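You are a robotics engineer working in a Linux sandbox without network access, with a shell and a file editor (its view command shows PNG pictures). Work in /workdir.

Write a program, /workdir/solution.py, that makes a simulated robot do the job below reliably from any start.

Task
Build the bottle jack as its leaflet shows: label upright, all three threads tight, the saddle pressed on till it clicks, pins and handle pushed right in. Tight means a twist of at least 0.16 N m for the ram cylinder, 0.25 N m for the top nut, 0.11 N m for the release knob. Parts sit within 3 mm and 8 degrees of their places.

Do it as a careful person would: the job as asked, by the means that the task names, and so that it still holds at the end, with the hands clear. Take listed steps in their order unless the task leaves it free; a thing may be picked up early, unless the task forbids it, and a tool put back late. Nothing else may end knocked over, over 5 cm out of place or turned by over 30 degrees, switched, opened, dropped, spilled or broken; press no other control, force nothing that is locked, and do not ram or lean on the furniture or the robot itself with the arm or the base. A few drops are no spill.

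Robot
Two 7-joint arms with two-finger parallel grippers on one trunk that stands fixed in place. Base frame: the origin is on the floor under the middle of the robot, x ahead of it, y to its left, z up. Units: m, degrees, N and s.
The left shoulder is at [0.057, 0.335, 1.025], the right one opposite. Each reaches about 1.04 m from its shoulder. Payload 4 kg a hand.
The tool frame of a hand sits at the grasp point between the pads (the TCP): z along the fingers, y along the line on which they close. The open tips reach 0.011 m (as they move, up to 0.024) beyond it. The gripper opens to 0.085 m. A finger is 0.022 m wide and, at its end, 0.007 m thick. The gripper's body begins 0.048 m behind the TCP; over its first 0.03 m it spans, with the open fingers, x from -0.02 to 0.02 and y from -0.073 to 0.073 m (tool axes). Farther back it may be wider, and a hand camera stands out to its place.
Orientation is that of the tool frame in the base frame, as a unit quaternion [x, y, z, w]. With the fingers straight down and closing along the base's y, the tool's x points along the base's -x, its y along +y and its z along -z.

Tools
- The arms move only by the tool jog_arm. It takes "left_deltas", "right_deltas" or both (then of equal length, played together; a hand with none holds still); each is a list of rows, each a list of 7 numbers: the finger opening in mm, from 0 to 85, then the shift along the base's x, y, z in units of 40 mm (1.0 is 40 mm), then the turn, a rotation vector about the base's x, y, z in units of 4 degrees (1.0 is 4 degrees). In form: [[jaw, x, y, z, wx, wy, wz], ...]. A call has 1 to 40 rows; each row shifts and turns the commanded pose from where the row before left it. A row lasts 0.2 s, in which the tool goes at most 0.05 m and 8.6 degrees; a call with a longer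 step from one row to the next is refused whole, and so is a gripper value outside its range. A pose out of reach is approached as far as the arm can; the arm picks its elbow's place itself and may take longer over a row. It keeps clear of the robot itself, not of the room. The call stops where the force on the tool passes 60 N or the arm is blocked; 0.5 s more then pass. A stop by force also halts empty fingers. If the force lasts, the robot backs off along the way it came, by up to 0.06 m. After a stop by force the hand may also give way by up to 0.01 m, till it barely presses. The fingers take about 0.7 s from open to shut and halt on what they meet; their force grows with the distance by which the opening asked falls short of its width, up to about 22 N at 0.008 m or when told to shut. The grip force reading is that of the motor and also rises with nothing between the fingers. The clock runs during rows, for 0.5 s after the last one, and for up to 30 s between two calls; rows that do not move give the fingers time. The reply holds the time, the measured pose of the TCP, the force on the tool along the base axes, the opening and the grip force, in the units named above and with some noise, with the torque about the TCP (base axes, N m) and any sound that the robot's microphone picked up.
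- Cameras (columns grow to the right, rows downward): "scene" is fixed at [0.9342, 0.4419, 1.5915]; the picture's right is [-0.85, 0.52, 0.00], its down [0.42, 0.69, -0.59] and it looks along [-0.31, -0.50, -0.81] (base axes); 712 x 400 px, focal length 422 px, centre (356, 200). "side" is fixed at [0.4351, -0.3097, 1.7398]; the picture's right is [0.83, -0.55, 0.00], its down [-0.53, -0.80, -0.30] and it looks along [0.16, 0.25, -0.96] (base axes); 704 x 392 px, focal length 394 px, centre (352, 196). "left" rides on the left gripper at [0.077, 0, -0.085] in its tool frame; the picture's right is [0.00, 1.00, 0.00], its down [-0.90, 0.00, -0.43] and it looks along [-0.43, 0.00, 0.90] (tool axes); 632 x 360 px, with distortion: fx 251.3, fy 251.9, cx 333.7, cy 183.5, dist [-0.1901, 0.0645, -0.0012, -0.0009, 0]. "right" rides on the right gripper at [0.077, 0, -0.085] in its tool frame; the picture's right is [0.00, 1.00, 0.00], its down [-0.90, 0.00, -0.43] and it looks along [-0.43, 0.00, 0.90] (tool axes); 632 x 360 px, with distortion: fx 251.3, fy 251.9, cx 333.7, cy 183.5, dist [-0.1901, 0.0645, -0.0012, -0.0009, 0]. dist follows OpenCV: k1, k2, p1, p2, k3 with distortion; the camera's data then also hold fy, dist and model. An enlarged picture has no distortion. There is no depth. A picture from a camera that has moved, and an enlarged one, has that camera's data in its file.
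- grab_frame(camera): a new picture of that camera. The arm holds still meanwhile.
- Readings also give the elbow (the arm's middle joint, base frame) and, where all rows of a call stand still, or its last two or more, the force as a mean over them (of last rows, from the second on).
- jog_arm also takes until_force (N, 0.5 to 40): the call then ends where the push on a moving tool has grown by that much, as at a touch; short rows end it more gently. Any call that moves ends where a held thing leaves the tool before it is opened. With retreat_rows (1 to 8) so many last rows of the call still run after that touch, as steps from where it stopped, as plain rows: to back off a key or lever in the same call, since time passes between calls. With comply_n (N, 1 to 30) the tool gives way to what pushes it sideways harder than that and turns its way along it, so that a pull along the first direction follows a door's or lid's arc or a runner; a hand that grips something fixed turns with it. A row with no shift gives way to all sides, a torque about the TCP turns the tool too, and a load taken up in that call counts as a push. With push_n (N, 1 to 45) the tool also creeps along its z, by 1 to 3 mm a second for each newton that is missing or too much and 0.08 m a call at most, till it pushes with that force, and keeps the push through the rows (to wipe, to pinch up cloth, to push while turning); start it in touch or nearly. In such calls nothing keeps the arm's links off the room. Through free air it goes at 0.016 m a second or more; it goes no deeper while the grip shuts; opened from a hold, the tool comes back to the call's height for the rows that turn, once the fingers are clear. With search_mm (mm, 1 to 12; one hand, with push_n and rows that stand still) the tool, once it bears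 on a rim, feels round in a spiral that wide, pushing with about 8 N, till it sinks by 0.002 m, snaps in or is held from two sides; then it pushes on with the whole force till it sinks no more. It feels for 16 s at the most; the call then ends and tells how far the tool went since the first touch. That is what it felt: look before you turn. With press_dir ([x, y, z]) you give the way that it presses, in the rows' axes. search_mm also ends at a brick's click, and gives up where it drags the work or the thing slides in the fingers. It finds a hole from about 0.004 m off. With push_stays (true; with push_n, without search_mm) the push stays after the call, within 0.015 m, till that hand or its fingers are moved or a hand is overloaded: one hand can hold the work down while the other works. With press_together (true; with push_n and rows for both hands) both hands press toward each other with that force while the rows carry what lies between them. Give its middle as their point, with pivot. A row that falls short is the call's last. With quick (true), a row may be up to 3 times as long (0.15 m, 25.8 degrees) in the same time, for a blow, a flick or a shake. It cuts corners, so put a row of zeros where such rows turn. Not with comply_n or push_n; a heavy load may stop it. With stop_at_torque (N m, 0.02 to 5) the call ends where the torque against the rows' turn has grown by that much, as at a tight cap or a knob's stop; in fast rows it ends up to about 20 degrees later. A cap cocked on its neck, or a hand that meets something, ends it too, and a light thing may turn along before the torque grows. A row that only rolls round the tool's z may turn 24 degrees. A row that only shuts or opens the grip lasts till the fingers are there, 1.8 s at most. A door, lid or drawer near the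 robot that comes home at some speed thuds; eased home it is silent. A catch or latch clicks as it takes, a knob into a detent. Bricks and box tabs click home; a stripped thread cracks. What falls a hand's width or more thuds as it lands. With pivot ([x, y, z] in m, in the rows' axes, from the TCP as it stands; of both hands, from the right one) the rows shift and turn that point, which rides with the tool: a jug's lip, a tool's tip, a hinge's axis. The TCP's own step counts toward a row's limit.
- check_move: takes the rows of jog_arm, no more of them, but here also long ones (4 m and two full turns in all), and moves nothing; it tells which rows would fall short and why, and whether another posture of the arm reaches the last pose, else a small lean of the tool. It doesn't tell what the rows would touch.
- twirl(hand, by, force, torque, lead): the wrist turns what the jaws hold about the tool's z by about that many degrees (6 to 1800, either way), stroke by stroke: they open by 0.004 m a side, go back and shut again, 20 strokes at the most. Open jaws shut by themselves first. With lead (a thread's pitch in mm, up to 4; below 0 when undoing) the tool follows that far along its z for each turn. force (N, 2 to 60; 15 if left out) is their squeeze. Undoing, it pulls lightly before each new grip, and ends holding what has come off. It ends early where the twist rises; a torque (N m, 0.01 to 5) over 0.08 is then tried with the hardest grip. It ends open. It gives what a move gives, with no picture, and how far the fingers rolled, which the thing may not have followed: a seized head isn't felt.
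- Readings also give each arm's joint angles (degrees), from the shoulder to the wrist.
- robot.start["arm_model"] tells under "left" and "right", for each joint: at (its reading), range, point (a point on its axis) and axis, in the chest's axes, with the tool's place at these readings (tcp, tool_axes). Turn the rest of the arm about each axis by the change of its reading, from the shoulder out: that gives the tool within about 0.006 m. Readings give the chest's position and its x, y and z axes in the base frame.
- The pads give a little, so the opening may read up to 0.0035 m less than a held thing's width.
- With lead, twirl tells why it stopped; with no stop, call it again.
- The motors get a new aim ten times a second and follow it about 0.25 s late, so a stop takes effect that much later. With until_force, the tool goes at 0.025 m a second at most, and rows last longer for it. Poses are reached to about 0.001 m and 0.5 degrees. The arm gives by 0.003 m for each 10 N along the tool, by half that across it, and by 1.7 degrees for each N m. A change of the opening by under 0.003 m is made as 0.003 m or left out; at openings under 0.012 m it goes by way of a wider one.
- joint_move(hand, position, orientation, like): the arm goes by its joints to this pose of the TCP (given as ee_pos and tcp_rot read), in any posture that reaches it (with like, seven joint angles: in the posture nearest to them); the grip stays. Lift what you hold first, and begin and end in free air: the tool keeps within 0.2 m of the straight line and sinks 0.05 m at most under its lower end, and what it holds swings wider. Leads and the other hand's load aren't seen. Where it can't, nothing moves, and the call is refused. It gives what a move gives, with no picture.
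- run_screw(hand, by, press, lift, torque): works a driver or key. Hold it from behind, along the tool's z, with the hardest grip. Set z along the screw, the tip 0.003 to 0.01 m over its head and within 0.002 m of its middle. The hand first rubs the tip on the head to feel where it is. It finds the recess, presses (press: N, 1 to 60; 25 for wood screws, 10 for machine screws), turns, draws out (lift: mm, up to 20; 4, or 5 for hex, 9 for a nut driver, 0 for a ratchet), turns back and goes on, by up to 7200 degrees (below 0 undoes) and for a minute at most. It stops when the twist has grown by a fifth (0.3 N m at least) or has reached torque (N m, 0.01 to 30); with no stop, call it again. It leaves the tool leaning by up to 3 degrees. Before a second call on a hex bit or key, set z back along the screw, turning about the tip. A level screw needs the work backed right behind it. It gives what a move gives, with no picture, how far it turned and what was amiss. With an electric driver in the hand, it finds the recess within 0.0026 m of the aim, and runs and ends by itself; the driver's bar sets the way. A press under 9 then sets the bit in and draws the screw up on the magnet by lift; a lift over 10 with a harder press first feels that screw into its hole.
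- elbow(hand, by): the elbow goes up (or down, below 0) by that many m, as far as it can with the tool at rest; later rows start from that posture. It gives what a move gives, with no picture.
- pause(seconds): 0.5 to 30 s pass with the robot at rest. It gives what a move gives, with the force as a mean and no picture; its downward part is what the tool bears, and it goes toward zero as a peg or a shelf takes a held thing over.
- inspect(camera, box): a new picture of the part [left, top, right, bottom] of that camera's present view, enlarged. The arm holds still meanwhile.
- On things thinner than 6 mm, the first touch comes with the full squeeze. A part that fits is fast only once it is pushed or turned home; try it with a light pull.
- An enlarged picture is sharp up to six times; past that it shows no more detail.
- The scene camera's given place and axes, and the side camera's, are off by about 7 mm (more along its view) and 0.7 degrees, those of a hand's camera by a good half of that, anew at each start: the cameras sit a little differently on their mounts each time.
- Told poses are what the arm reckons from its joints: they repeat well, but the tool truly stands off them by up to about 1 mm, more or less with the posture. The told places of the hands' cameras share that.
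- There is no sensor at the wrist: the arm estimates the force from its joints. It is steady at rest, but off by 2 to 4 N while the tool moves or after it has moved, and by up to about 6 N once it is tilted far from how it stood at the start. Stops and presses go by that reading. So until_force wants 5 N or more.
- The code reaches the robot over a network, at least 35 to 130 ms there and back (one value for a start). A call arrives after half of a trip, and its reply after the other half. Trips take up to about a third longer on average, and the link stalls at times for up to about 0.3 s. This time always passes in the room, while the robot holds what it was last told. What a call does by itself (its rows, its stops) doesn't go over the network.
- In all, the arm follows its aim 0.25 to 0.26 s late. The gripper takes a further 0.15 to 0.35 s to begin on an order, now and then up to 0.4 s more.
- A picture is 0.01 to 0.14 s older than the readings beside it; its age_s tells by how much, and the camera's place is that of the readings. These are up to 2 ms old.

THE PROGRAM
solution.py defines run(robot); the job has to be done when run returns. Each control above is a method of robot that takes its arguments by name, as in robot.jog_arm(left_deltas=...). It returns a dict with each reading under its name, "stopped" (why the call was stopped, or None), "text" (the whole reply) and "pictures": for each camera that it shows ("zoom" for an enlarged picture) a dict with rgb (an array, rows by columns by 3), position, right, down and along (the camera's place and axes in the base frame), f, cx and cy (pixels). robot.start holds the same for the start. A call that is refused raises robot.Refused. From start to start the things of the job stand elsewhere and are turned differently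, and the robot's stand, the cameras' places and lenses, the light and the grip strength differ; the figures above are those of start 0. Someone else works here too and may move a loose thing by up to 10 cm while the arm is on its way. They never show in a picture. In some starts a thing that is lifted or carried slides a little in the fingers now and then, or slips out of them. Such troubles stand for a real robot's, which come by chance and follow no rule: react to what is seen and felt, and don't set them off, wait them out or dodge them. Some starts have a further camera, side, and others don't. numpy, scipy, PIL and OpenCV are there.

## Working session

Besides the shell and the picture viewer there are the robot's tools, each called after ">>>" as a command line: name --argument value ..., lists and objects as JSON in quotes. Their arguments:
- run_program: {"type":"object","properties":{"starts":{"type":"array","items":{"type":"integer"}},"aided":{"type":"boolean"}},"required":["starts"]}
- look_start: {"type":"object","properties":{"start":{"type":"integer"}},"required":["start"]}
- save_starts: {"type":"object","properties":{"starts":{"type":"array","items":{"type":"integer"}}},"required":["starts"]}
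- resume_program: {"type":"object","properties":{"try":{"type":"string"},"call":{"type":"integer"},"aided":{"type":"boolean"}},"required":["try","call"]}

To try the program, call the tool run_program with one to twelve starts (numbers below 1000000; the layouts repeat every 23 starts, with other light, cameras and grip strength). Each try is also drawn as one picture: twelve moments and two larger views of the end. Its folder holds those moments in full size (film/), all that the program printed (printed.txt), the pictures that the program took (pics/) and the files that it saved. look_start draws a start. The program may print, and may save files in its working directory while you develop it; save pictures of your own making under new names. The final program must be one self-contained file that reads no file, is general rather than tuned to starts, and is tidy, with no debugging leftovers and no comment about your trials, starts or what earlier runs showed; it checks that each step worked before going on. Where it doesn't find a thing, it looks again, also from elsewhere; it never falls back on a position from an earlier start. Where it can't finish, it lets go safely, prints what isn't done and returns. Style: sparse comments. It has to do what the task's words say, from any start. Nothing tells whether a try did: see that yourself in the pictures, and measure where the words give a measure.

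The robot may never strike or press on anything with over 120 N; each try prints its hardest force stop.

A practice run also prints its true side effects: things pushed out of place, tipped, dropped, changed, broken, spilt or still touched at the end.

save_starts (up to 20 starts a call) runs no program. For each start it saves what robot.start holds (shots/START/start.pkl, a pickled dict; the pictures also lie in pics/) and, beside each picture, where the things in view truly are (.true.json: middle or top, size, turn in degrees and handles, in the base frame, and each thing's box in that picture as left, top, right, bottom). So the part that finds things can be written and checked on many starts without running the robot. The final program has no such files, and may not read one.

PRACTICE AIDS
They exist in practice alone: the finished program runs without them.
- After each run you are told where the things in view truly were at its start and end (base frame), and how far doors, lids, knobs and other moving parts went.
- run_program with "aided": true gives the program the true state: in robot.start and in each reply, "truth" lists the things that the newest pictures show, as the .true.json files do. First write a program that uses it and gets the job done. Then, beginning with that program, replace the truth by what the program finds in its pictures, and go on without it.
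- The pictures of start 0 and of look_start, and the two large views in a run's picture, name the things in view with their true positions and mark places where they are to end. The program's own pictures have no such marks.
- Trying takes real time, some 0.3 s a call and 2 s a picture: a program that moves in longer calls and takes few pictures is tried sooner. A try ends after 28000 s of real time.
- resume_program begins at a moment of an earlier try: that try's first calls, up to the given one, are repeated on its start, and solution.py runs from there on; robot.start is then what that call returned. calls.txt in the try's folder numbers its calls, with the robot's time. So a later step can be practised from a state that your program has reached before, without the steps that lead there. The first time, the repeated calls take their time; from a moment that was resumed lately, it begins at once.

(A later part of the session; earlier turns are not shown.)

```bash
cd /workdir && cat src/60_job.py
```

```text
# ---------------------------------------------------------------- the job

LOOKOUTS = [(0.50, 0.22, 1.17), (0.60, 0.15, 1.06), (0.44, 0.30, 1.10), (0.56, 0.30, 1.13)]
NUDGES = [(0, 0), (0, 0), (1, 0), (-1, 0), (0, 1), (0, -1), (2, 0), (-2, 0), (0, 2), (0, -2)]
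Thread = namedtuple("Thread", "lead torque grips stroke")
THREADS = {"release knob": Thread(1.25, 0.19, (twists(25, 15), (28, 208)), 75),
           "ram cylinder": Thread(1.5, 0.28, (twists(31.8, 92), ROUND), 0),
           "top nut": Thread(1.5, 0.38, (twists(44, 13.5), range(0, 360, 60)), 0)}
PUSHED = ("post pin", "plunger pin", "handle")


class Job:
    def __init__(self, robot):
        self.arms = [Arm(robot, name) for name in ("left", "right")]
        self.arms[0].partner, self.arms[1].partner = self.arms[::-1]
        self.bench, self.surveys = Bench(), 0

    # ---- getting about

    def swing(self, arm, postures, T):
        *vias, q = find_route(arm, postures, self.bench.obstacles() + arm.partner.bulk(arm.partner.q))
        for via in vias:
            arm.swing(via)
        arm.swing(q, T)

    def park(self, arm):
        if np.abs(arm.q - arm.home).max() > 3:
            self.swing(arm, [arm.home], arm.park)

    def travel(self, arm, postures, T):
        self.park(arm.partner)
        self.swing(arm, postures, T)

    def approach(self, stance):
        arm, opening = stance.arm, stance.hold.width + stance.hold.gap
        if opening < arm.opening - 3:
            arm.grip(opening)
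        self.travel(arm, stance.postures[:, 0], stance.tool @ mm(z=-BACK))
        if abs(opening - arm.opening) > 3:
            arm.grip(opening)

    def close_in(self, arm, tool, end=0):
        arm.engaged = True
        legs = [(tool @ mm(z=-BACK + 10), 10), (tool @ mm(z=end - 7), 5), (tool @ mm(z=end), 2)]
        if not arm.glide(legs, 9) and apart(arm.T, legs[-1][0])[0] > 2.5 * MM:
            raise Trouble(f"the {arm.name} hand met something on its way in")

    def let_go(self, arm):
        part, arm.load = arm.load, None
        part.T = arm.T @ arm.held
        arm.grip(arm.hold.width + arm.hold.gap * 0.7)
        self.withdraw(arm)

    def withdraw(self, arm):
        arm.glide([(arm.aim @ mm(z=-8), 3), (arm.aim @ mm(z=-BACK), 10)], None)
        arm.engaged = False

    def survey(self, due):
        """Looks over the table, from one place after another, till the base and the part that is due are found."""
        for _ in LOOKOUTS:
            x, y, z = LOOKOUTS[self.surveys % len(LOOKOUTS)]
            self.surveys += 1
            for arm in sorted(self.arms, key=lambda arm: arm.side * arm.T[1, 3]):
                T = upright((x, y * arm.side, z), X)
                postures, strain = arm.linkage.postures([T])
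                self.swing(arm, postures[strain.argmin()], T)
                arm.grip(85)
            self.bench.survey(self.arms, due)
            if self.bench.base.T is not None and due.T is not None:
                return
        raise Stuck(f"the {due.name if self.bench.base.T is not None else 'base'} is nowhere to be seen")

    # ---- carrying

    def starts(self, part):
        poses = [part.T] + [part.reversed()] * part.either_end
        solids, level = self.bench.obstacles(part), self.bench.level(part.centre)
        out = Z * 28 * MM
        if part.fitted:
            place = self.bench.base.T @ part.goal
            out = place[:3, 2] * (part.clear + HOVER) * MM - (part.centre - apply(place, part.shape.centre))
        leans = [turn(Y, a, part.middle) for a in ((0, 12, -12) if part.shape is LEVER else (0,))]
        return [Site(part, T, out, level, solids, lean=lean) for T in poses for lean in leans]

    def goals(self, part):
        place, solids = self.bench.base.T @ part.goal, self.bench.obstacles(part)
        return [Site(part, place @ mm(z=short), place[:3, 2] * (part.clear + HOVER - short) * MM, TABLE, solids, 1.5 * k,
                     pos(place @ mm(z=part.clear))) for k, short in enumerate(part.shorts)]

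    def stops(self, part, grips=None):
        solids, sites = self.bench.obstacles(part), []
        for (x, y), (k, (rest, span)) in product(self.bench.free_spots(part), enumerate(part.rests)):
            for yaw in range(0, span or (360 if len(part.spins) == 1 else 1), 30):
                T = shift(x, y, TABLE) @ turn(Z, yaw) @ rest
                if clearance(apply(T, part.shape.hull[::4]), solids, 0.02).min() > 0.015:
                    sites.append(Site(part, T, Z * 25 * MM, TABLE, solids, 3 + 2 * bool(k), grips=grips))
        return sites

    def plan(self, part):
        starts, goals = self.starts(part), self.goals(part)
        move = first_move(starts, [], goals, self.arms)
        if not move or move.total > 7:
            move = first_move(starts, self.stops(part), goals, self.arms) or move
        if not move:
            raise Trouble(f"there is no way to take the {part.name} to its place")
        return move

    def take(self, part, site, stance):
        """Picks the part up, unless a close look shows that the plan has to be made anew."""
        arm, hold = stance.arm, stance.hold
        self.approach(stance)
        part.T = site.T @ inv(site.lean)
        self.bench.spot(arm, part)
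        tool = part.T @ site.lean @ inv(site.T) @ stance.tool
        distance, turned = apart(tool, stance.tool)
        if distance > 7 * MM or turned > 7:
            return False
        try:
            self.close_in(arm, tool, hold.dip)
            self.squeeze(arm, part, hold)
        except Trouble:
            part.grips.shun(hold)
            raise
        arm.held = shift(pos(inv(arm.T) @ tool) * (1, 0, 1)) @ inv(stance.tool) @ site.T
        arm.load, arm.hold, lay = part, hold, part.T
        part.T, part.fitted = None, False
        arm.glide([(shift(unit(site.out) * 5 * MM) @ tool, 1.5), (shift(site.out) @ tool, 6)], None)
        arm.engaged = False
        if part.soft and not self.bench.spot_load(arm, arm.shoot(apply(arm.T @ arm.held, part.shape.hull), 14)):
            arm.load, part.T = None, lay
        return bool(arm.load)

    def squeeze(self, arm, part, hold):
        arm.grip(hold.ask)
        if abs(arm.opening - hold.width) > (3.5 if hold.dip else 2.5):
            if arm.opening < 3:
                part.misses.append(part.centre)
            arm.grip(hold.width + hold.gap)
            raise Trouble(f"the fingers did not close on the {part.name}")

    def present_grips(self, arm):
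        hold = arm.hold._replace(T=inv(arm.held), spot=apply(inv(arm.held), Z * 0.017))
        return Grips([hold], arm.load.spins)

    def set_down(self, arm, site, stance):
        part, wanted = arm.load, stance.tool @ arm.held
        self.travel(arm, stance.postures[:, -1], stance.look)
        if not self.bench.spot_load(arm, arm.shoot(apply(arm.T @ arm.held, part.shape.hull), 14)) and part.soft:
            arm.lose()
        wanted = shift(apply(site.T - wanted, part.shape.centre)) @ wanted
        tool = wanted @ inv(arm.held)
        arm.engaged = True
        arm.glide([(mm(z=15) @ tool, 6), (mm(z=5) @ tool, 3), (mm(z=-0.5) @ tool, 1.2)], 7)
        self.let_go(arm)
        part.T = wanted

    def set_aside(self, arm):
        """Puts the held part on a free spot of the table."""
        sites = sorted(self.stops(arm.load, self.present_grips(arm)), key=lambda site: site.toll + site.estimate(arm).min())
        for site in sites:
            stance = site.best([arm])
            if stance.cost < np.inf:
                return self.set_down(arm, site, stance)
        raise Trouble(f"there is no room to put the {arm.load.name} down")

    def insert(self, arm, site, stance):
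        """Leads the held part into its place, with small shifts where it catches, and lets go of it."""
        part, bench = arm.load, self.bench
        place = bench.base.T @ part.goal
        short = (inv(place) @ site.T)[2, 3] / MM
        spin = turn(Z, yaw_of(inv(place) @ stance.tool @ arm.held))
        self.travel(arm, stance.postures[:, -1], stance.look)
        depth = 0 if part.shape is CYLINDER else short
        for x, y in NUDGES:
            place = bench.spot_place(arm)
            if place is None:
                return arm.lose() if part.soft else self.set_aside(arm)

            def tool(height):
                return place @ mm(x * part.play, y * part.play, height) @ spin @ inv(arm.held)
            if gaps(hand_points(round(arm.opening), False), tool(short)[None], bench.obstacles(), MM)[0] < -2.5 * MM:
                return self.set_aside(arm)
            heights = [(part.clear + HOVER - 3, 8), (part.entry + 3, 5), (part.entry - 5, 1.2), (depth + 5, 4), (depth, 1.2)]
            arm.engaged = True
            arm.glide([(tool(max(height, depth)), step) for height, step in heights], 7)
            left = (inv(place) @ arm.T @ arm.held)[2, 3] / MM
            wrong_end = part.shape is CYLINDER and left < short / 2 - 0.7
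            if left < short + 2.5 and not wrong_end:
                self.let_go(arm)
                part.T, part.fitted = place @ mm(z=min(left, part.drop)) @ spin, True
                return
            arm.glide([(tool(min(left + 4, part.clear)), 2), (tool(part.clear + HOVER), 6), (stance.look, 8)], None)
            arm.engaged = False
            if wrong_end:
                arm.held, part.either_end = arm.held @ turn(Y, 180, CYLINDER.centre), False
                return self.set_aside(arm)
        raise Trouble(f"the {part.name} does not go in")

    def bring(self, part):
        for _ in range(8):
            if part.T is None:
                self.survey(part)
            if part.fitted:
                return
            self.carry(part, self.plan(part))
        raise Trouble(f"the {part.name} did not get to its place")

    def carry(self, part, move):
        if self.take(part, move.start, move.pick):
            put = self.set_down if move.end.target is None else self.insert
            put(move.pick.arm, move.end, move.place)

    # ---- working on a part that is in

    def stand_at(self, part, T, grips, sweep=0):
        """Takes a hand to the jack, ready to work on the part at T, and gives the arm and the tool's pose there."""
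        before = self.bench.base.T
        stance = Site(part, T, np.zeros(3), TABLE, self.bench.obstacles(part), grips=grips, sweep=sweep).best(self.arms)
        if stance.cost == np.inf:
            raise Trouble(f"no hand can get at the {part.name}")
        self.approach(stance)
        self.bench.spot_base(stance.arm)
        return stance.arm, self.bench.base.T @ inv(before) @ stance.tool

    def measure(self, part, arm, around):
        self.bench.spot_base(arm)
        height = self.bench.height(part, [arm], around)
        return self.miss(part) if height is None else height

    def miss(self, part):
        part.T, part.fitted = None, False
        raise Trouble(f"the {part.name} is not on the jack")

    def screw(self, part):
        thread, place = THREADS[part.name], self.bench.base.T @ part.goal
        spin = yaw_of(inv(place) @ part.T) if part.shape is NUT else 0
        arm, tool = self.stand_at(part, place @ mm(z=part.drop) @ turn(Z, spin), Grips(*thread.grips), thread.stroke)
        before = self.measure(part, arm, (0, part.drop, part.drop + 4))
        self.close_in(arm, tool)
        rolled, tight = 0, 0
        while tight < 2:
            if rolled > 2400:
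                raise Trouble(f"the {part.name} does not get tight")
            if thread.stroke and rolled:
                arm.grip(thread.grips[0][0].width + 10)
                arm.move(shift(z=max(arm.T[2, 3] - tool[2, 3], -part.drop * MM)) @ tool)
            arm.order("twirl", None, hand=arm.name, by=thread.stroke or 720, force=15, torque=thread.torque, lead=thread.lead)
            rolled += arm.rolled()
            tight = tight + 1 if "torque asked for" in arm.text else 0
            if "nothing" in arm.text:
                raise Trouble(f"the fingers missed the {part.name}")
        arm.grip(thread.grips[0][0].width + 10)
        self.withdraw(arm)
        arm.move(tool @ mm(z=-BACK))
        if self.measure(part, arm, (0, part.drop)) > max(2, before - part.drop / 2):
            raise Trouble(f"the {part.name} is not screwed down")

    def press(self, part, force, beyond):
        """Pushes the part down its axis with the fingertips; gives the arm, the height reached and what was heard."""
        top = part.shape.at[:, 2].max() / MM
        place = self.bench.base.T @ part.goal
        axis, above = place[:3, 2], max((inv(place) @ part.T)[2, 3] / MM, part.soft * part.shorts[0]) + 6
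        if part.soft:
            grips = Grips(pokes(top, (0,), 28 if part.shape is WIPER else 44))
        else:
            grips = Grips(pokes(top, (45, 60, 75) if part.name in PUSHED else (0, 15, -15, 30)))
        line = part.T if part.shape is HANDLE else place
        arm, tool = self.stand_at(part, shift(axis * above * MM - axis * (axis @ (pos(line) - pos(place)))) @ line, grips)
        self.close_in(arm, tool)
        arm.glide([(shift(-axis * (above + beyond) * MM) @ tool, 1)], force)
        reached, heard = above + axis @ (pos(arm.T) - pos(tool)) / MM, arm.text
        arm.move(tool, 4)
        self.withdraw(arm)
        return arm, reached, heard

    def click(self, part):
        for force in (20, 30, 40):
            arm, _, heard = self.press(part, force, 12)
            if "snap" in heard or "click" in heard:
                return self.measure(part, arm, (0,))
        raise Trouble(f"the {part.name} did not click")

    def push_home(self, part):
        for _ in range(3):
            arm, reached, _ = self.press(part, 6, 2.5)
            height = self.measure(part, arm, (0, 4, 8))
            if height < 1.8 if part.name in PUSHED else height < 3.5 or reached < 1.5:
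                return
        raise Trouble(f"the {part.name} does not go right in")

    def turn_label(self, part):
        for _ in range(4):
            for arm in self.arms:
                self.park(arm)
            views = [arm.shoot(apply(part.T, TANK.hull)) for arm in self.arms]
            others = self.bench.solids(part)
            for view in views:
                seen = fit(TANK, part.T, [view], lying(part, part.T), others)
                view.T = shift(pos(part.T) - pos(seen.T)) @ view.T
            part.T, sure = label_pose(part.T, views, others)
            if part.T[2, 2] < 0:
                return self.carry(part, self.plan(part))
            off = yaw_of(inv(self.bench.base.T) @ part.T)
            if sure and abs(off) < 4:
                return
            by = np.clip(off, -100, 100)
            arm, tool = self.stand_at(part, part.T, Grips(twists(55.6, 86, 14)), int(by))
            self.close_in(arm, tool)
            arm.grip(0)
            arm.move(tool @ turn(Z, by))
            arm.grip(68)
            self.withdraw(arm)
            part.T = part.T @ turn(Z, -by)
        raise Trouble("the label of the tank is not in sight")

    def finish(self, part):
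        if part.name in THREADS:
            return self.screw(part)
        arm = min(self.arms, key=lambda arm: norm(pos(arm.T) - part.centre))
        self.bench.spot_base(arm)
        height = self.bench.height(part, [arm], sorted({0, part.drop, *part.shorts, part.entry / 2}))
        if height is None and not part.soft:
            self.miss(part)
        if part.shape is SADDLE:
            self.click(part)
        elif height is None or height > 3.5 or part.name in PUSHED:
            self.push_home(part)
        if part.shape is TANK:
            self.turn_label(part)

    # ---- the whole

    def draw_base_in(self):
        """Slides the base a little nearer if no hand can stand upright over its middle."""
        bench, base = self.bench, self.bench.base

        def far(T):
            return min(norm((pos(T) - arm.linkage.shoulder)[:2]) for arm in self.arms) - 0.686
        if far(base.T) < 0:
            return
        others, hull = bench.obstacles(base), apply(base.T, BASE.hull[::2])
        ways = [way for way in np.array(list(product(range(-40, 1, 4), range(-40, 41, 4), [0]))) * MM
                if norm(way) < 0.042 and far(shift(way) @ base.T) < -2 * MM]
        way = max(ways, key=lambda way: clearance(np.r_[hull + way, hull + way / 2], others, 0.012).min() - norm(way) / 8)
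        holds = pinches(66, 12, mm(z=24), bites=(3, 5), sides=(0,), tilts=range(-30, 31, 15))
        handle = Part("base", BASE, [], None, EYE, 0, middle=(0, 0, 24))
        stance = Site(handle, base.T, np.zeros(3), TABLE, bench.obstacles(), grips=Grips(holds)).best(self.arms)
        if stance.cost == np.inf:
            raise Trouble("no hand can get at the base")
        arm, before = stance.arm, base.T
        self.approach(stance)
        bench.spot_base(arm)
        tool = base.T @ inv(before) @ stance.tool
        self.close_in(arm, tool)
        arm.grip(0)
        arm.move(shift(way + unit(way) * 2 * MM) @ tool, 3)
        arm.grip(78)
        bench.put(base, shift(way) @ base.T)
        self.withdraw(arm)
        bench.spot_base(arm)

    def recover(self):
        """Frees the hands: puts down what they hold and backs them out of the work."""
        for arm in self.arms:
            if arm.load:
                if arm.engaged:
                    arm.move(mm(z=25) @ arm.aim, 4, 15)
                self.set_aside(arm)
            elif arm.engaged:
                if arm.jaw == 0 and arm.opening > 3:
                    arm.grip(arm.opening + 9)
                self.withdraw(arm)

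    def install(self, part):
        for attempt in range(8):
            try:
                self.recover()
                if attempt or part.T is None:
                    self.survey(part)
                if not any(other.fitted for other in self.bench.parts):
                    self.draw_base_in()
                self.bring(part)
                return self.finish(part)
            except Trouble as trouble:
                print(f"{part.name}: {trouble}")
        raise Stuck(f"the {part.name} could not be fitted")

    def prepare(self):
        for arm in self.arms:
            for height in (1120, 1160, 1200):
                arm.move(mm(z=height - arm.T[2, 3] / MM) @ arm.aim, 30)
                if arm.calibrate():
                    break

    def leave(self):
        """Lets go of everything and takes the hands away."""
        with suppress(Trouble):
            self.recover()
        for arm in self.arms:
            with suppress(Trouble):
                if arm.load:
                    arm.move(shift(z=TABLE - arm.T[2, 3]) @ arm.aim, 5, 7)
                    self.let_go(arm)
        for arm in self.arms:
            try:
                self.park(arm)
            except Trouble:
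                arm.move(mm(z=100) @ arm.aim, 10, 15)

    def run(self):
        steps = list(self.bench.parts)
        try:
            self.prepare()
            while steps:
                self.install(steps[0])
                steps.pop(0)
        except (Stuck, Trouble) as reason:
            print(f"Stopped because {reason}. Not done:", ", ".join(part.name for part in steps))
        self.leave()


def run(robot):
    Job(robot).run()
```

```bash
cd /workdir && cat src/00_head.py src/10_hand.py src/15_shapes.py
```

```text
"""Builds the bottle jack with two arms, finding and checking every part by fitting its edges in pictures."""
import re
from collections import namedtuple
from contextlib import suppress
from functools import cached_property, lru_cache
from itertools import product

import cv2
import numpy as np
from scipy.spatial.transform import Rotation

MM = 0.001
X, Y, Z = np.eye(3)


# ---------------------------------------------------------------- geometry

def unit(v):
    v = np.asarray(v, float)
    return v / np.maximum(np.linalg.norm(v, axis=-1, keepdims=True), 1e-12)


def norm(v):
    return float(np.linalg.norm(v))


def wrap(degrees, period=360):
    return (degrees + period / 2) % period - period / 2


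def shift(x=0.0, y=0.0, z=0.0):
    T = np.eye(4)
    T[:3, 3] = x if np.ndim(x) else (x, y, z)
    return T


def mm(x=0.0, y=0.0, z=0.0):
    return shift(x * MM, y * MM, z * MM)


def turn(axis, degrees, about=(0, 0, 0)):
    T = np.eye(4)
    T[:3, :3] = cv2.Rodrigues(unit(axis) * np.radians(degrees))[0]
    T[:3, 3] = about - T[:3, :3] @ about
    return T


def frame(p, y, z):
    """The pose at p with that z axis and a y axis as near to y as it can be."""
    z = unit(z)
    x = unit(np.cross(y, z))
    T = shift(p)
    T[:3, :3] = np.c_[x, np.cross(z, x), z]
    return T


def inv(T):
    out = np.eye(4)
    out[:3, :3] = T[:3, :3].T
    out[:3, 3] = -T[:3, :3].T @ T[:3, 3]
    return out


def apply(T, points):
    return np.asarray(points) @ T[:3, :3].T + T[:3, 3]


def pos(T):
    return T[:3, 3].copy()


def yaw_of(T):
    return np.degrees(np.arctan2(T[1, 0], T[0, 0]))


def angle(a, b):
    return float(np.degrees(np.arccos(np.clip(unit(a) @ unit(b), -1, 1))))


def rotvec(R):
    return Rotation.from_matrix(R[:3, :3]).as_rotvec()


def twist_of(T):
    return np.r_[T[:3, 3], rotvec(T)]


def from_twist(v):
    T = shift(v[:3])
    T[:3, :3] = cv2.Rodrigues(np.array(v[3:], float))[0]
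    return T


def blend(A, B, t):
    T = from_twist(np.r_[0, 0, 0, rotvec(B[:3, :3] @ A[:3, :3].T) * t]) @ A
    T[:3, 3] = pos(A) + (pos(B) - pos(A)) * t
    return T


def apart(A, B):
    """Distance and angle in degrees between two poses."""
    return norm(pos(A) - pos(B)), np.degrees(norm(rotvec(inv(A) @ B)))


def adjoint(T):
    R = T[:3, :3]
    return np.block([[R, np.cross(pos(T), R.T).T], [0 * R, R]])


def slack(F, along, about):
    """Weighs a small motion by how far, in mm and degrees, it may go along and about the axes of F."""
    return adjoint(inv(F)) / np.r_[np.ones(3) * along * MM, np.ones(3) * np.radians(about)][:, None]


EYE = np.eye(4)
ALONG_X = turn(Y, 90)
ALONG_Y = turn(X, -90)


class Solid:
    """A box (three half sizes) or a tube (inner radius, outer radius, half length) about the origin of T."""

    def __init__(self, T, size, tube=False):
        self.T, self.size, self.tube = T, np.asarray(size, float), tube
        self.radius = norm(self.size[1:] if tube else self.size)
        half = np.abs(T[:3, :3]) @ (self.size[[1, 1, 2]] if tube else self.size)
        self.low, self.high = T[:3, 3] - half, T[:3, 3] + half

    def moved(self, T):
        return Solid(T @ self.T, self.size, self.tube)

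    def local(self, points):
        return (points - self.T[:3, 3]) @ self.T[:3, :3]

    def distance(self, points):
        p = self.local(points)
        if self.tube:
            inner, outer, half = self.size
            r = np.hypot(p[:, 0], p[:, 1])
            d = np.c_[np.maximum(r - outer, inner - r) if inner else r - outer, np.abs(p[:, 2]) - half]
        else:
            d = np.abs(p) - self.size
        return np.linalg.norm(np.maximum(d, 0), axis=1) + np.minimum(d.max(1), 0)

    def hides(self, points, eye, skin=0.7 * MM):
        p = self.local(points)
        d = self.local(eye) - p + 1e-12
        axes = [2] if self.tube else [0, 1, 2]
        half = np.maximum(self.size[axes] - skin, 0.2 * MM)
        a, b = (-half - p[:, axes]) / d[:, axes], (half - p[:, axes]) / d[:, axes]
        near, far = np.maximum(np.minimum(a, b).max(1), 0), np.minimum(np.maximum(a, b).min(1), 1)
        if not self.tube:
            return near < far
        dd = (d[:, :2] ** 2).sum(1)
        mid = -(p[:, :2] * d[:, :2]).sum(1) / dd
        miss = (p[:, :2] ** 2).sum(1) - mid ** 2 * dd
        out = np.sqrt(np.maximum((self.size[1] - skin) ** 2 - miss, 0) / dd)
        near, far = np.maximum(near, mid - out), np.minimum(far, mid + out)
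        if not self.size[0]:
            return near < far
        bore = np.sqrt(np.maximum((self.size[0] + skin) ** 2 - miss, 0) / dd)
        return (near < far) & ((near < mid - bore) | (far > mid + bore))

    def surface(self, spacing):
        def ticks(half):
            return np.linspace(-half, half, int(np.ceil(2 * half / spacing)) + 1)
        if not self.tube:
            grid = np.stack(np.meshgrid(*map(ticks, self.size)), -1).reshape(-1, 3)
            return apply(self.T, grid[(np.abs(grid) > self.size - 1e-9).any(1)])
        inner, outer, half = self.size
        radii = (inner + outer) / 2 + ticks((outer - inner) / 2)
        circles = [(outer, z) for z in ticks(half)] + [(r, z) for r in radii[:-1] for z in (-half, half)]
        return apply(self.T, np.concatenate([circle(r, z, int(6.3 * r / spacing) + 1) for r, z in circles]))


def circle(r, z, count):
    a = np.arange(count) * 2 * np.pi / count
    return np.c_[r * np.cos(a), r * np.sin(a), np.full(count, z)]


def block(x0, x1, y0, y1, z0, z1, T=EYE):
    return Solid(T @ mm((x0 + x1) / 2, (y0 + y1) / 2, (z0 + z1) / 2), np.abs([x1 - x0, y1 - y0, z1 - z0]) * MM / 2)


def tube(inner, outer, z0, z1, T=EYE):
    return Solid(T @ mm(z=(z0 + z1) / 2), np.array([inner, outer, (z1 - z0) / 2]) * MM, True)


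def hidden(points, eye, solids):
    out = np.zeros(len(points), bool)
    if not len(points):
        return out
    middle = points.mean(0)
    reach = np.sqrt(((points - middle) ** 2).sum(1).max())
    ray = eye - middle
    for s in solids:
        c = s.T[:3, 3] - middle
        if norm(c - ray * np.clip(c @ ray / (ray @ ray), 0, 1)) < reach + s.radius:
            out |= s.hides(points, eye)
    return out


def clearance(points, solids, reach):
    """The distance of each point from the nearest solid, up to reach."""
    flat = points.reshape(-1, 3)
    order = np.argsort(flat[:, 2])
    flat = flat[order]
    x, y, z = np.ascontiguousarray(flat.T)
    low, high = flat.min(0) - reach, flat.max(0) + reach
    nearest = np.full(len(flat), reach)
    for s in solids:
        if (s.low < high).all() and (s.high > low).all():
            (x0, y0, z0), (x1, y1, z1) = s.low - reach, s.high + reach
            a, b = np.searchsorted(z, (z0, z1))
            i = a + np.flatnonzero((x[a:b] > x0) & (x[a:b] < x1) & (y[a:b] > y0) & (y[a:b] < y1))
            if len(i):
                nearest[i] = np.minimum(nearest[i], s.distance(flat[i]))
    out = np.empty(len(flat))
    out[order] = nearest
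    return out.reshape(points.shape[:-1])


Edges = namedtuple("Edges", "at along weight")


class Shape:
    """Skins, for their creases and outlines, and plain solids, for what they hide or hit. Sizes are in mm."""

    def __init__(self, *pieces):
        pieces = [p for piece in pieces for p in (piece if isinstance(piece, list) else [piece])]
        self.solids = [p for p in pieces if isinstance(p, Solid)]
        skins = [p for p in pieces if not isinstance(p, Solid)]
        self.at, self.along, self.length, self.left, self.right = map(np.concatenate, zip(*skins))
        self.levels = [(normals * self.at).sum(1) for normals in (self.left, self.right)]
        self.sharp = (self.left * self.right).sum(1) < 0.85
        self.centre = (self.at.min(0) + self.at.max(0)) / 2
        self.radius = np.linalg.norm(self.at - self.centre, axis=1).max()
        self.hull = np.concatenate([s.surface(6 * MM) for s in self.solids] or [self.at])

    def placed(self, T):
        return [s.moved(T) for s in self.solids]

    def seen(self, T, eye, others=(), count=None):
        """The edges that show from eye, in the shape's own frame; with count, about that many samples of them."""
        local = apply(inv(T), eye)
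        a, b = (normals @ local > level for normals, level in zip((self.left, self.right), self.levels))
        i = np.flatnonzero((a != b) | (self.sharp & a))
        weight = self.length[i] * np.where(a[i] != b[i], 1.0, 0.5)
        if count and count < len(i):
            i = i[np.searchsorted(np.cumsum(weight), (np.arange(count) + 0.5) / count * weight.sum())]
            weight = np.full(count, weight.sum() / count)
        shows = ~hidden(self.at[i], local, self.solids) & ~hidden(apply(T, self.at[i]), eye, others)
        return Edges(self.at[i[shows]], self.along[i[shows]], weight[shows])


def loft(rings, T=EYE, spacing=2.5 * MM):
    """Edge samples of the skin over closed rings, each with the normals of the faces on its two sides."""
    v = apply(T, np.array(rings) * MM)
    nxt = np.roll(v, -1, 1)
    face = unit(np.cross(nxt[1:] - v[:-1], v[1:] - nxt[:-1]))
    start = np.r_[v[1:-1].reshape(-1, 3), v[:-1].reshape(-1, 3)]
    end = np.r_[nxt[1:-1].reshape(-1, 3), v[1:].reshape(-1, 3)]
    left = np.r_[face[:-1].reshape(-1, 3), face.reshape(-1, 3)]
    right = np.r_[face[1:].reshape(-1, 3), np.roll(face, 1, 1).reshape(-1, 3)]
    length = np.linalg.norm(end - start, axis=1)
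    count = np.where((left * right).sum(1) < 0.9999, np.ceil(length / spacing), 0).astype(int)
    i = np.repeat(np.arange(len(count)), count)
    t = (np.arange(len(i)) - (np.cumsum(count) - count)[i] + 0.5) / count[i]
    return start[i] + (end - start)[i] * t[:, None], unit(end - start)[i], length[i] / count[i], left[i], right[i]


def lathe(profile, T=EYE, sides=48):
    """The profile (radius, height) runs outward along the bottom, up the outside and inward along the top."""
    return loft([circle(r, z, sides) for r, z in profile], T)


def prism(outline, z0, z1, bevel=0.0, T=EYE):
    outline = np.array(outline, float)
    middle = (outline.min(0) + outline.max(0)) / 2
    half = outline.max(0) - middle
    inset = middle + (outline - middle) * (1 - bevel / half)
    levels = [(outline * 0 + middle, z0), (inset, z0), (outline, z0 + bevel),
              (outline, z1 - bevel), (inset, z1), (outline * 0 + middle, z1)]
    if not bevel:
        levels = levels[:2] + levels[4:]
    return loft([np.c_[o, np.full(len(o), z)] for o, z in levels], T)


def rectangle(x0, x1, y0, y1, radius=0.0):
    corners = [(x1 - radius, y1 - radius), (x0 + radius, y1 - radius), (x0 + radius, y0 + radius), (x1 - radius, y0 + radius)]
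    arc = np.radians(np.linspace(0, 90, 7) if radius else [0])
    return [(x + radius * np.cos(a + k * np.pi / 2), y + radius * np.sin(a + k * np.pi / 2))
            for k, (x, y) in enumerate(corners) for a in arc]


def barrel(inner, outer, z0, z1, bevel=0.0, mouth=0.0, T=EYE):
    middle = (inner + outer) / 2 if inner else 0
    profile = [(middle, z0), (outer - bevel, z0), (outer, z0 + bevel), (outer, z1 - bevel), (outer - bevel, z1)]
    if inner:
        profile += [(inner + mouth, z1), (inner, z1 - mouth), (inner, z0 + mouth), (inner + mouth, z0)]
    profile.append((middle, z0 if inner else z1))
    profile = [p for p, before in zip(profile, [None] + profile) if p != before]
    return [lathe(profile, T), tube(inner, outer, z0, z1, T)]


def slab(x0, x1, y0, y1, z0, z1, bevel=0.0, radius=0.0):
    return [prism(rectangle(x0, x1, y0, y1, radius), z0, z1, bevel), block(x0, x1, y0, y1, z0, z1)]


def mouth(radius, bevel, T):
    """The rim of a hole that goes down T's z axis."""
    return lathe([(radius + 2, 0), (radius + bevel, 0), (radius, -bevel), (radius, -2)], T, 32)


def cross_hole(y, z, half):
    return [mouth(5.4, 1, mm(side * half, y, z) @ turn(Y, side * 90)) for side in (-1, 1)]


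def clevis_head(y, z0, z1):
    outline = [(10, -z0), (-10, -z0), (-10, 2 - z1), (-8, -z1), (8, -z1), (10, 2 - z1)]
    return [prism(outline, -6, 6, 0.4, mm(0, y) @ turn(Z, 90) @ ALONG_Y), block(-6, 6, y - 10, y + 10, z0, z1),
            *cross_hole(y, z1 - 11, 6)]


def torus(middle, thick):
    a = np.radians(np.arange(-1, 17) * 22.5)
    return [lathe(np.c_[middle + thick * np.cos(a), thick + thick * np.sin(a)]),
            tube(middle - thick, middle + thick, 0, 2 * thick)]

# ---------------------------------------------------------------- the gripper

MOUNT = frame([0.077, 0, -0.0845], [-0.9026, 0, -0.4305], [-0.4305, 0, 0.9026])


def tip_reach(opening):
    """How far the fingertips stand beyond the TCP at that opening, in mm."""
    return np.sqrt(57.5 ** 2 - (opening / 2 - 5.7) ** 2) - 33


def link(a, b, thick, wide):
    a, b = np.array([0, *a]), np.array([0, *b])
    return block(-thick, thick, -wide, wide, -thick / 2, norm(b - a) + thick / 2, frame(a * MM, X, b - a))


@lru_cache(None)
def gripper(opening):
    """Pads and the rest of the hand as solids in the tool frame; the opening is in whole mm."""
    y, tip = opening / 2, tip_reach(opening)
    knuckle = np.array([y + 7.5, tip - 44.5])
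    swing = np.arctan2(37, 44) - np.arctan2(knuckle[0] - 13.2, knuckle[1] + 77.5)
    crank = np.array([30.6, -83.5]) + 31.8 * np.array([np.cos(swing - 0.13), np.sin(swing - 0.13)])
    pads = [block(-11, 11, y, y + 7.5, tip - 37.5, tip)]
    body = [block(-8, 8, y + 7, y + 13, tip - 40, tip - 9),
            block(-13.5, 13.5, y + 1, y + 29, tip - 56, tip - 38),
            link((13.2, -77.5), knuckle, 6, 19.5),
            link(crank, knuckle + (18, -6.5), 6, 14),
            link((30.6, -83.5), crank, 7, 10)]
    pads, body = ([s.moved(turn(Z, a)) for s in side for a in (0, 180)] for side in (pads, body))
    body += [block(-30, 30, -38, 38, -100, -64), tube(0, 43, -220, -88),
             block(30, 100, -24, 24, -128, -72), block(0, 85, -48, 48, -205, -140)]
    return pads, body


@lru_cache(None)
def hand_points(opening, coarse):
    """Points over the hand, each with the room that it needs."""
    pads, body = gripper(opening)
    groups = [(pads + [body[0], body[5]], 4, 0.8), (body[1:5] + body[6:10], 8, 3), (body[10:], 14, 8)]
    return np.concatenate([np.c_[p, np.full(len(p), margin * MM)] for solids, spacing, margin in groups
                           for p in (s.surface(spacing * MM * (2 if coarse else 1)) for s in solids)])


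@lru_cache(None)
def hand_corners(opening):
    """The corners of the pads, the knuckles and the camera, with the room that each needs over the table."""
    pads, body = gripper(opening)
    groups = [(pads, 1.7), ([body[1], body[3], body[6], body[8]], 8), (body[-2:], 15)]
    signs = np.array(list(product((-1, 1), repeat=3)))
    return np.concatenate([np.c_[apply(s.T, signs * s.size), np.full(8, floor * MM)] for solids, floor in groups for s in solids])


def pad_faces(opening):
    """The edges of the pads' light side faces, which the hand's camera always sees."""
    y, tip = opening / 2, tip_reach(opening)
    lines = [((y + 1.5, tip - 36), (y + 1.5, tip - 4)), ((y + 6.6, tip - 36), (y + 6.6, tip - 13)),
             ((y + 2, tip - 37), (y + 6.1, tip - 37))]
    lines = np.array([[(11, side * y, z) for y, z in line] for line in lines for side in (-1, 1)]) * MM
    at = np.linspace(lines[:, 0], lines[:, 1], 12)
    span = np.broadcast_to(lines[:, 1] - lines[:, 0], at.shape).reshape(-1, 3)
    return Edges(at.reshape(-1, 3), unit(span), np.sqrt(np.linalg.norm(span, axis=1) * 0.03) / 12)


def pad_patches(opening):
    """Points on those light faces, and points on the dark fingers round them."""
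    y, tip = opening / 2, tip_reach(opening)
    light = [(a, b) for a in (2.4, 5.7) for b in (16, 23, 30, 35.8)]
    dark = [(7.8, 18), (7.8, 24), (7.8, 30), (0.4, 20), (0.4, 30), (4, 38.6)]
    return [np.array([(11, side * (y + a), tip - b) for a, b in patch for side in (-1, 1)]) * MM for patch in (light, dark)]


# ---------------------------------------------------------------- the things, each with its leading end at z = 0

BASE = Shape(slab(-60, 40, -105, 37, 0, 16, 0.6, 12), barrel(28.5, 33, 15, 31, 1.1, 1.3), barrel(16.3, 20.2, 15, 30, 0.4, 1),
             tube(20, 29, 15, 19.8), clevis_head(-54, 15, 96), barrel(7.2, 12, 15, 56, 1, 1, mm(0, -84)),
             barrel(4.1, 10, 15, 28, 0.8, 0.8, mm(-43, -44)))
KNOB = Shape(barrel(0, 4, 0, 17, 0.6), barrel(0, 12.3, 16, 27, 0.6))
O_RING = Shape(torus(26, 2))
WIPER = Shape(torus(14.6, 2.1))
CYLINDER = Shape(barrel(12.5, 16, 0, 118, 0.9, 0.3),
                 [lathe([(16, z - 2), (16, z - 0.7), (15.2, z), (16, z + 0.7), (16, z + 2)]) for z in (10.7, 107.3)])
TANK = Shape(barrel(25, 28, 0, 100, 0.6, 0.6))
RAM = Shape(barrel(0, 12, 0, 149, 1), mouth(6, 1, mm(z=149)))
NUT = Shape(barrel(12.3, 28.3, 0, 12, 1), prism(circle(25.3, 0, 6)[:, :2], 11, 26, 0.6), tube(17.1, 22.5, 12, 26),
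            mouth(17.1, 1, mm(z=26)), mouth(12.3, 0.5, mm(z=21.3)), tube(12.3, 18, 12, 21.3),
            [block(-12.6, 12.6, 18, 21.9, 12, 26, turn(Z, a)) for a in range(0, 360, 60)])
SADDLE = Shape(barrel(0, 5.8, 0, 11, 0.8), barrel(0, 18, 10, 20, 0.8))
PLUNGER = Shape(barrel(0, 7, 0, 58, 0.8), clevis_head(0, 57, 80))
LEVER = Shape(slab(-9.5, 9.5, -43.5, 14, 0, 25, 0.4), cross_hole(0, 11, 9.5), cross_hole(-30, 11, 9.5),
              barrel(8, 10.5, -81.5, -43, 0.8, 0.8, mm(z=14) @ ALONG_Y))
PIN = Shape(barrel(0, 5, 0, 31, 1), barrel(0, 8, 30, 40, 0.8))
HANDLE = Shape(barrel(5.5, 7.5, 0, 121, 0.8), barrel(0, 10, 120, 190, 1.5))


def pedestal(x, y, outer, spigot):
    return [*barrel(0, outer, 17, 27, 0.3, T=mm(x, y)), tube(0, spigot, 27, 30, mm(x, y))]


def cradle(x0, x1, y, half, top):
    return [p for side in (-1, 1) for p in slab(x0, x1, *sorted((y + side * half, y + side * (half - 3.5))), 17, top)]


SEAL_BOARD = Shape(slab(-130, 130, -88, 88, 0, 18, 0.6, 4), pedestal(-91, -45, 27, 22.5), pedestal(-79, 52, 15.7, 11.5),
                   mouth(16.5, 0.5, mm(91, -46, 18)), mouth(12.5, 0.5, mm(8, 52, 18)))
PUMP_BOARD = Shape(slab(-125, 125, -95, 95, 0, 18, 0.6, 4), [p for y in (62, 4) for p in cradle(-92, -68, y, 9, 35)],
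                   [p for x in (-65, 0, 60) for p in cradle(x - 8, x + 8, -65, 12.5, 38)],
                   mouth(7.5, 0.5, mm(39, 65, 18)), mouth(6.5, 0.5, mm(99, 66, 18)), mouth(4.5, 0.5, mm(98, 4, 18)))
```

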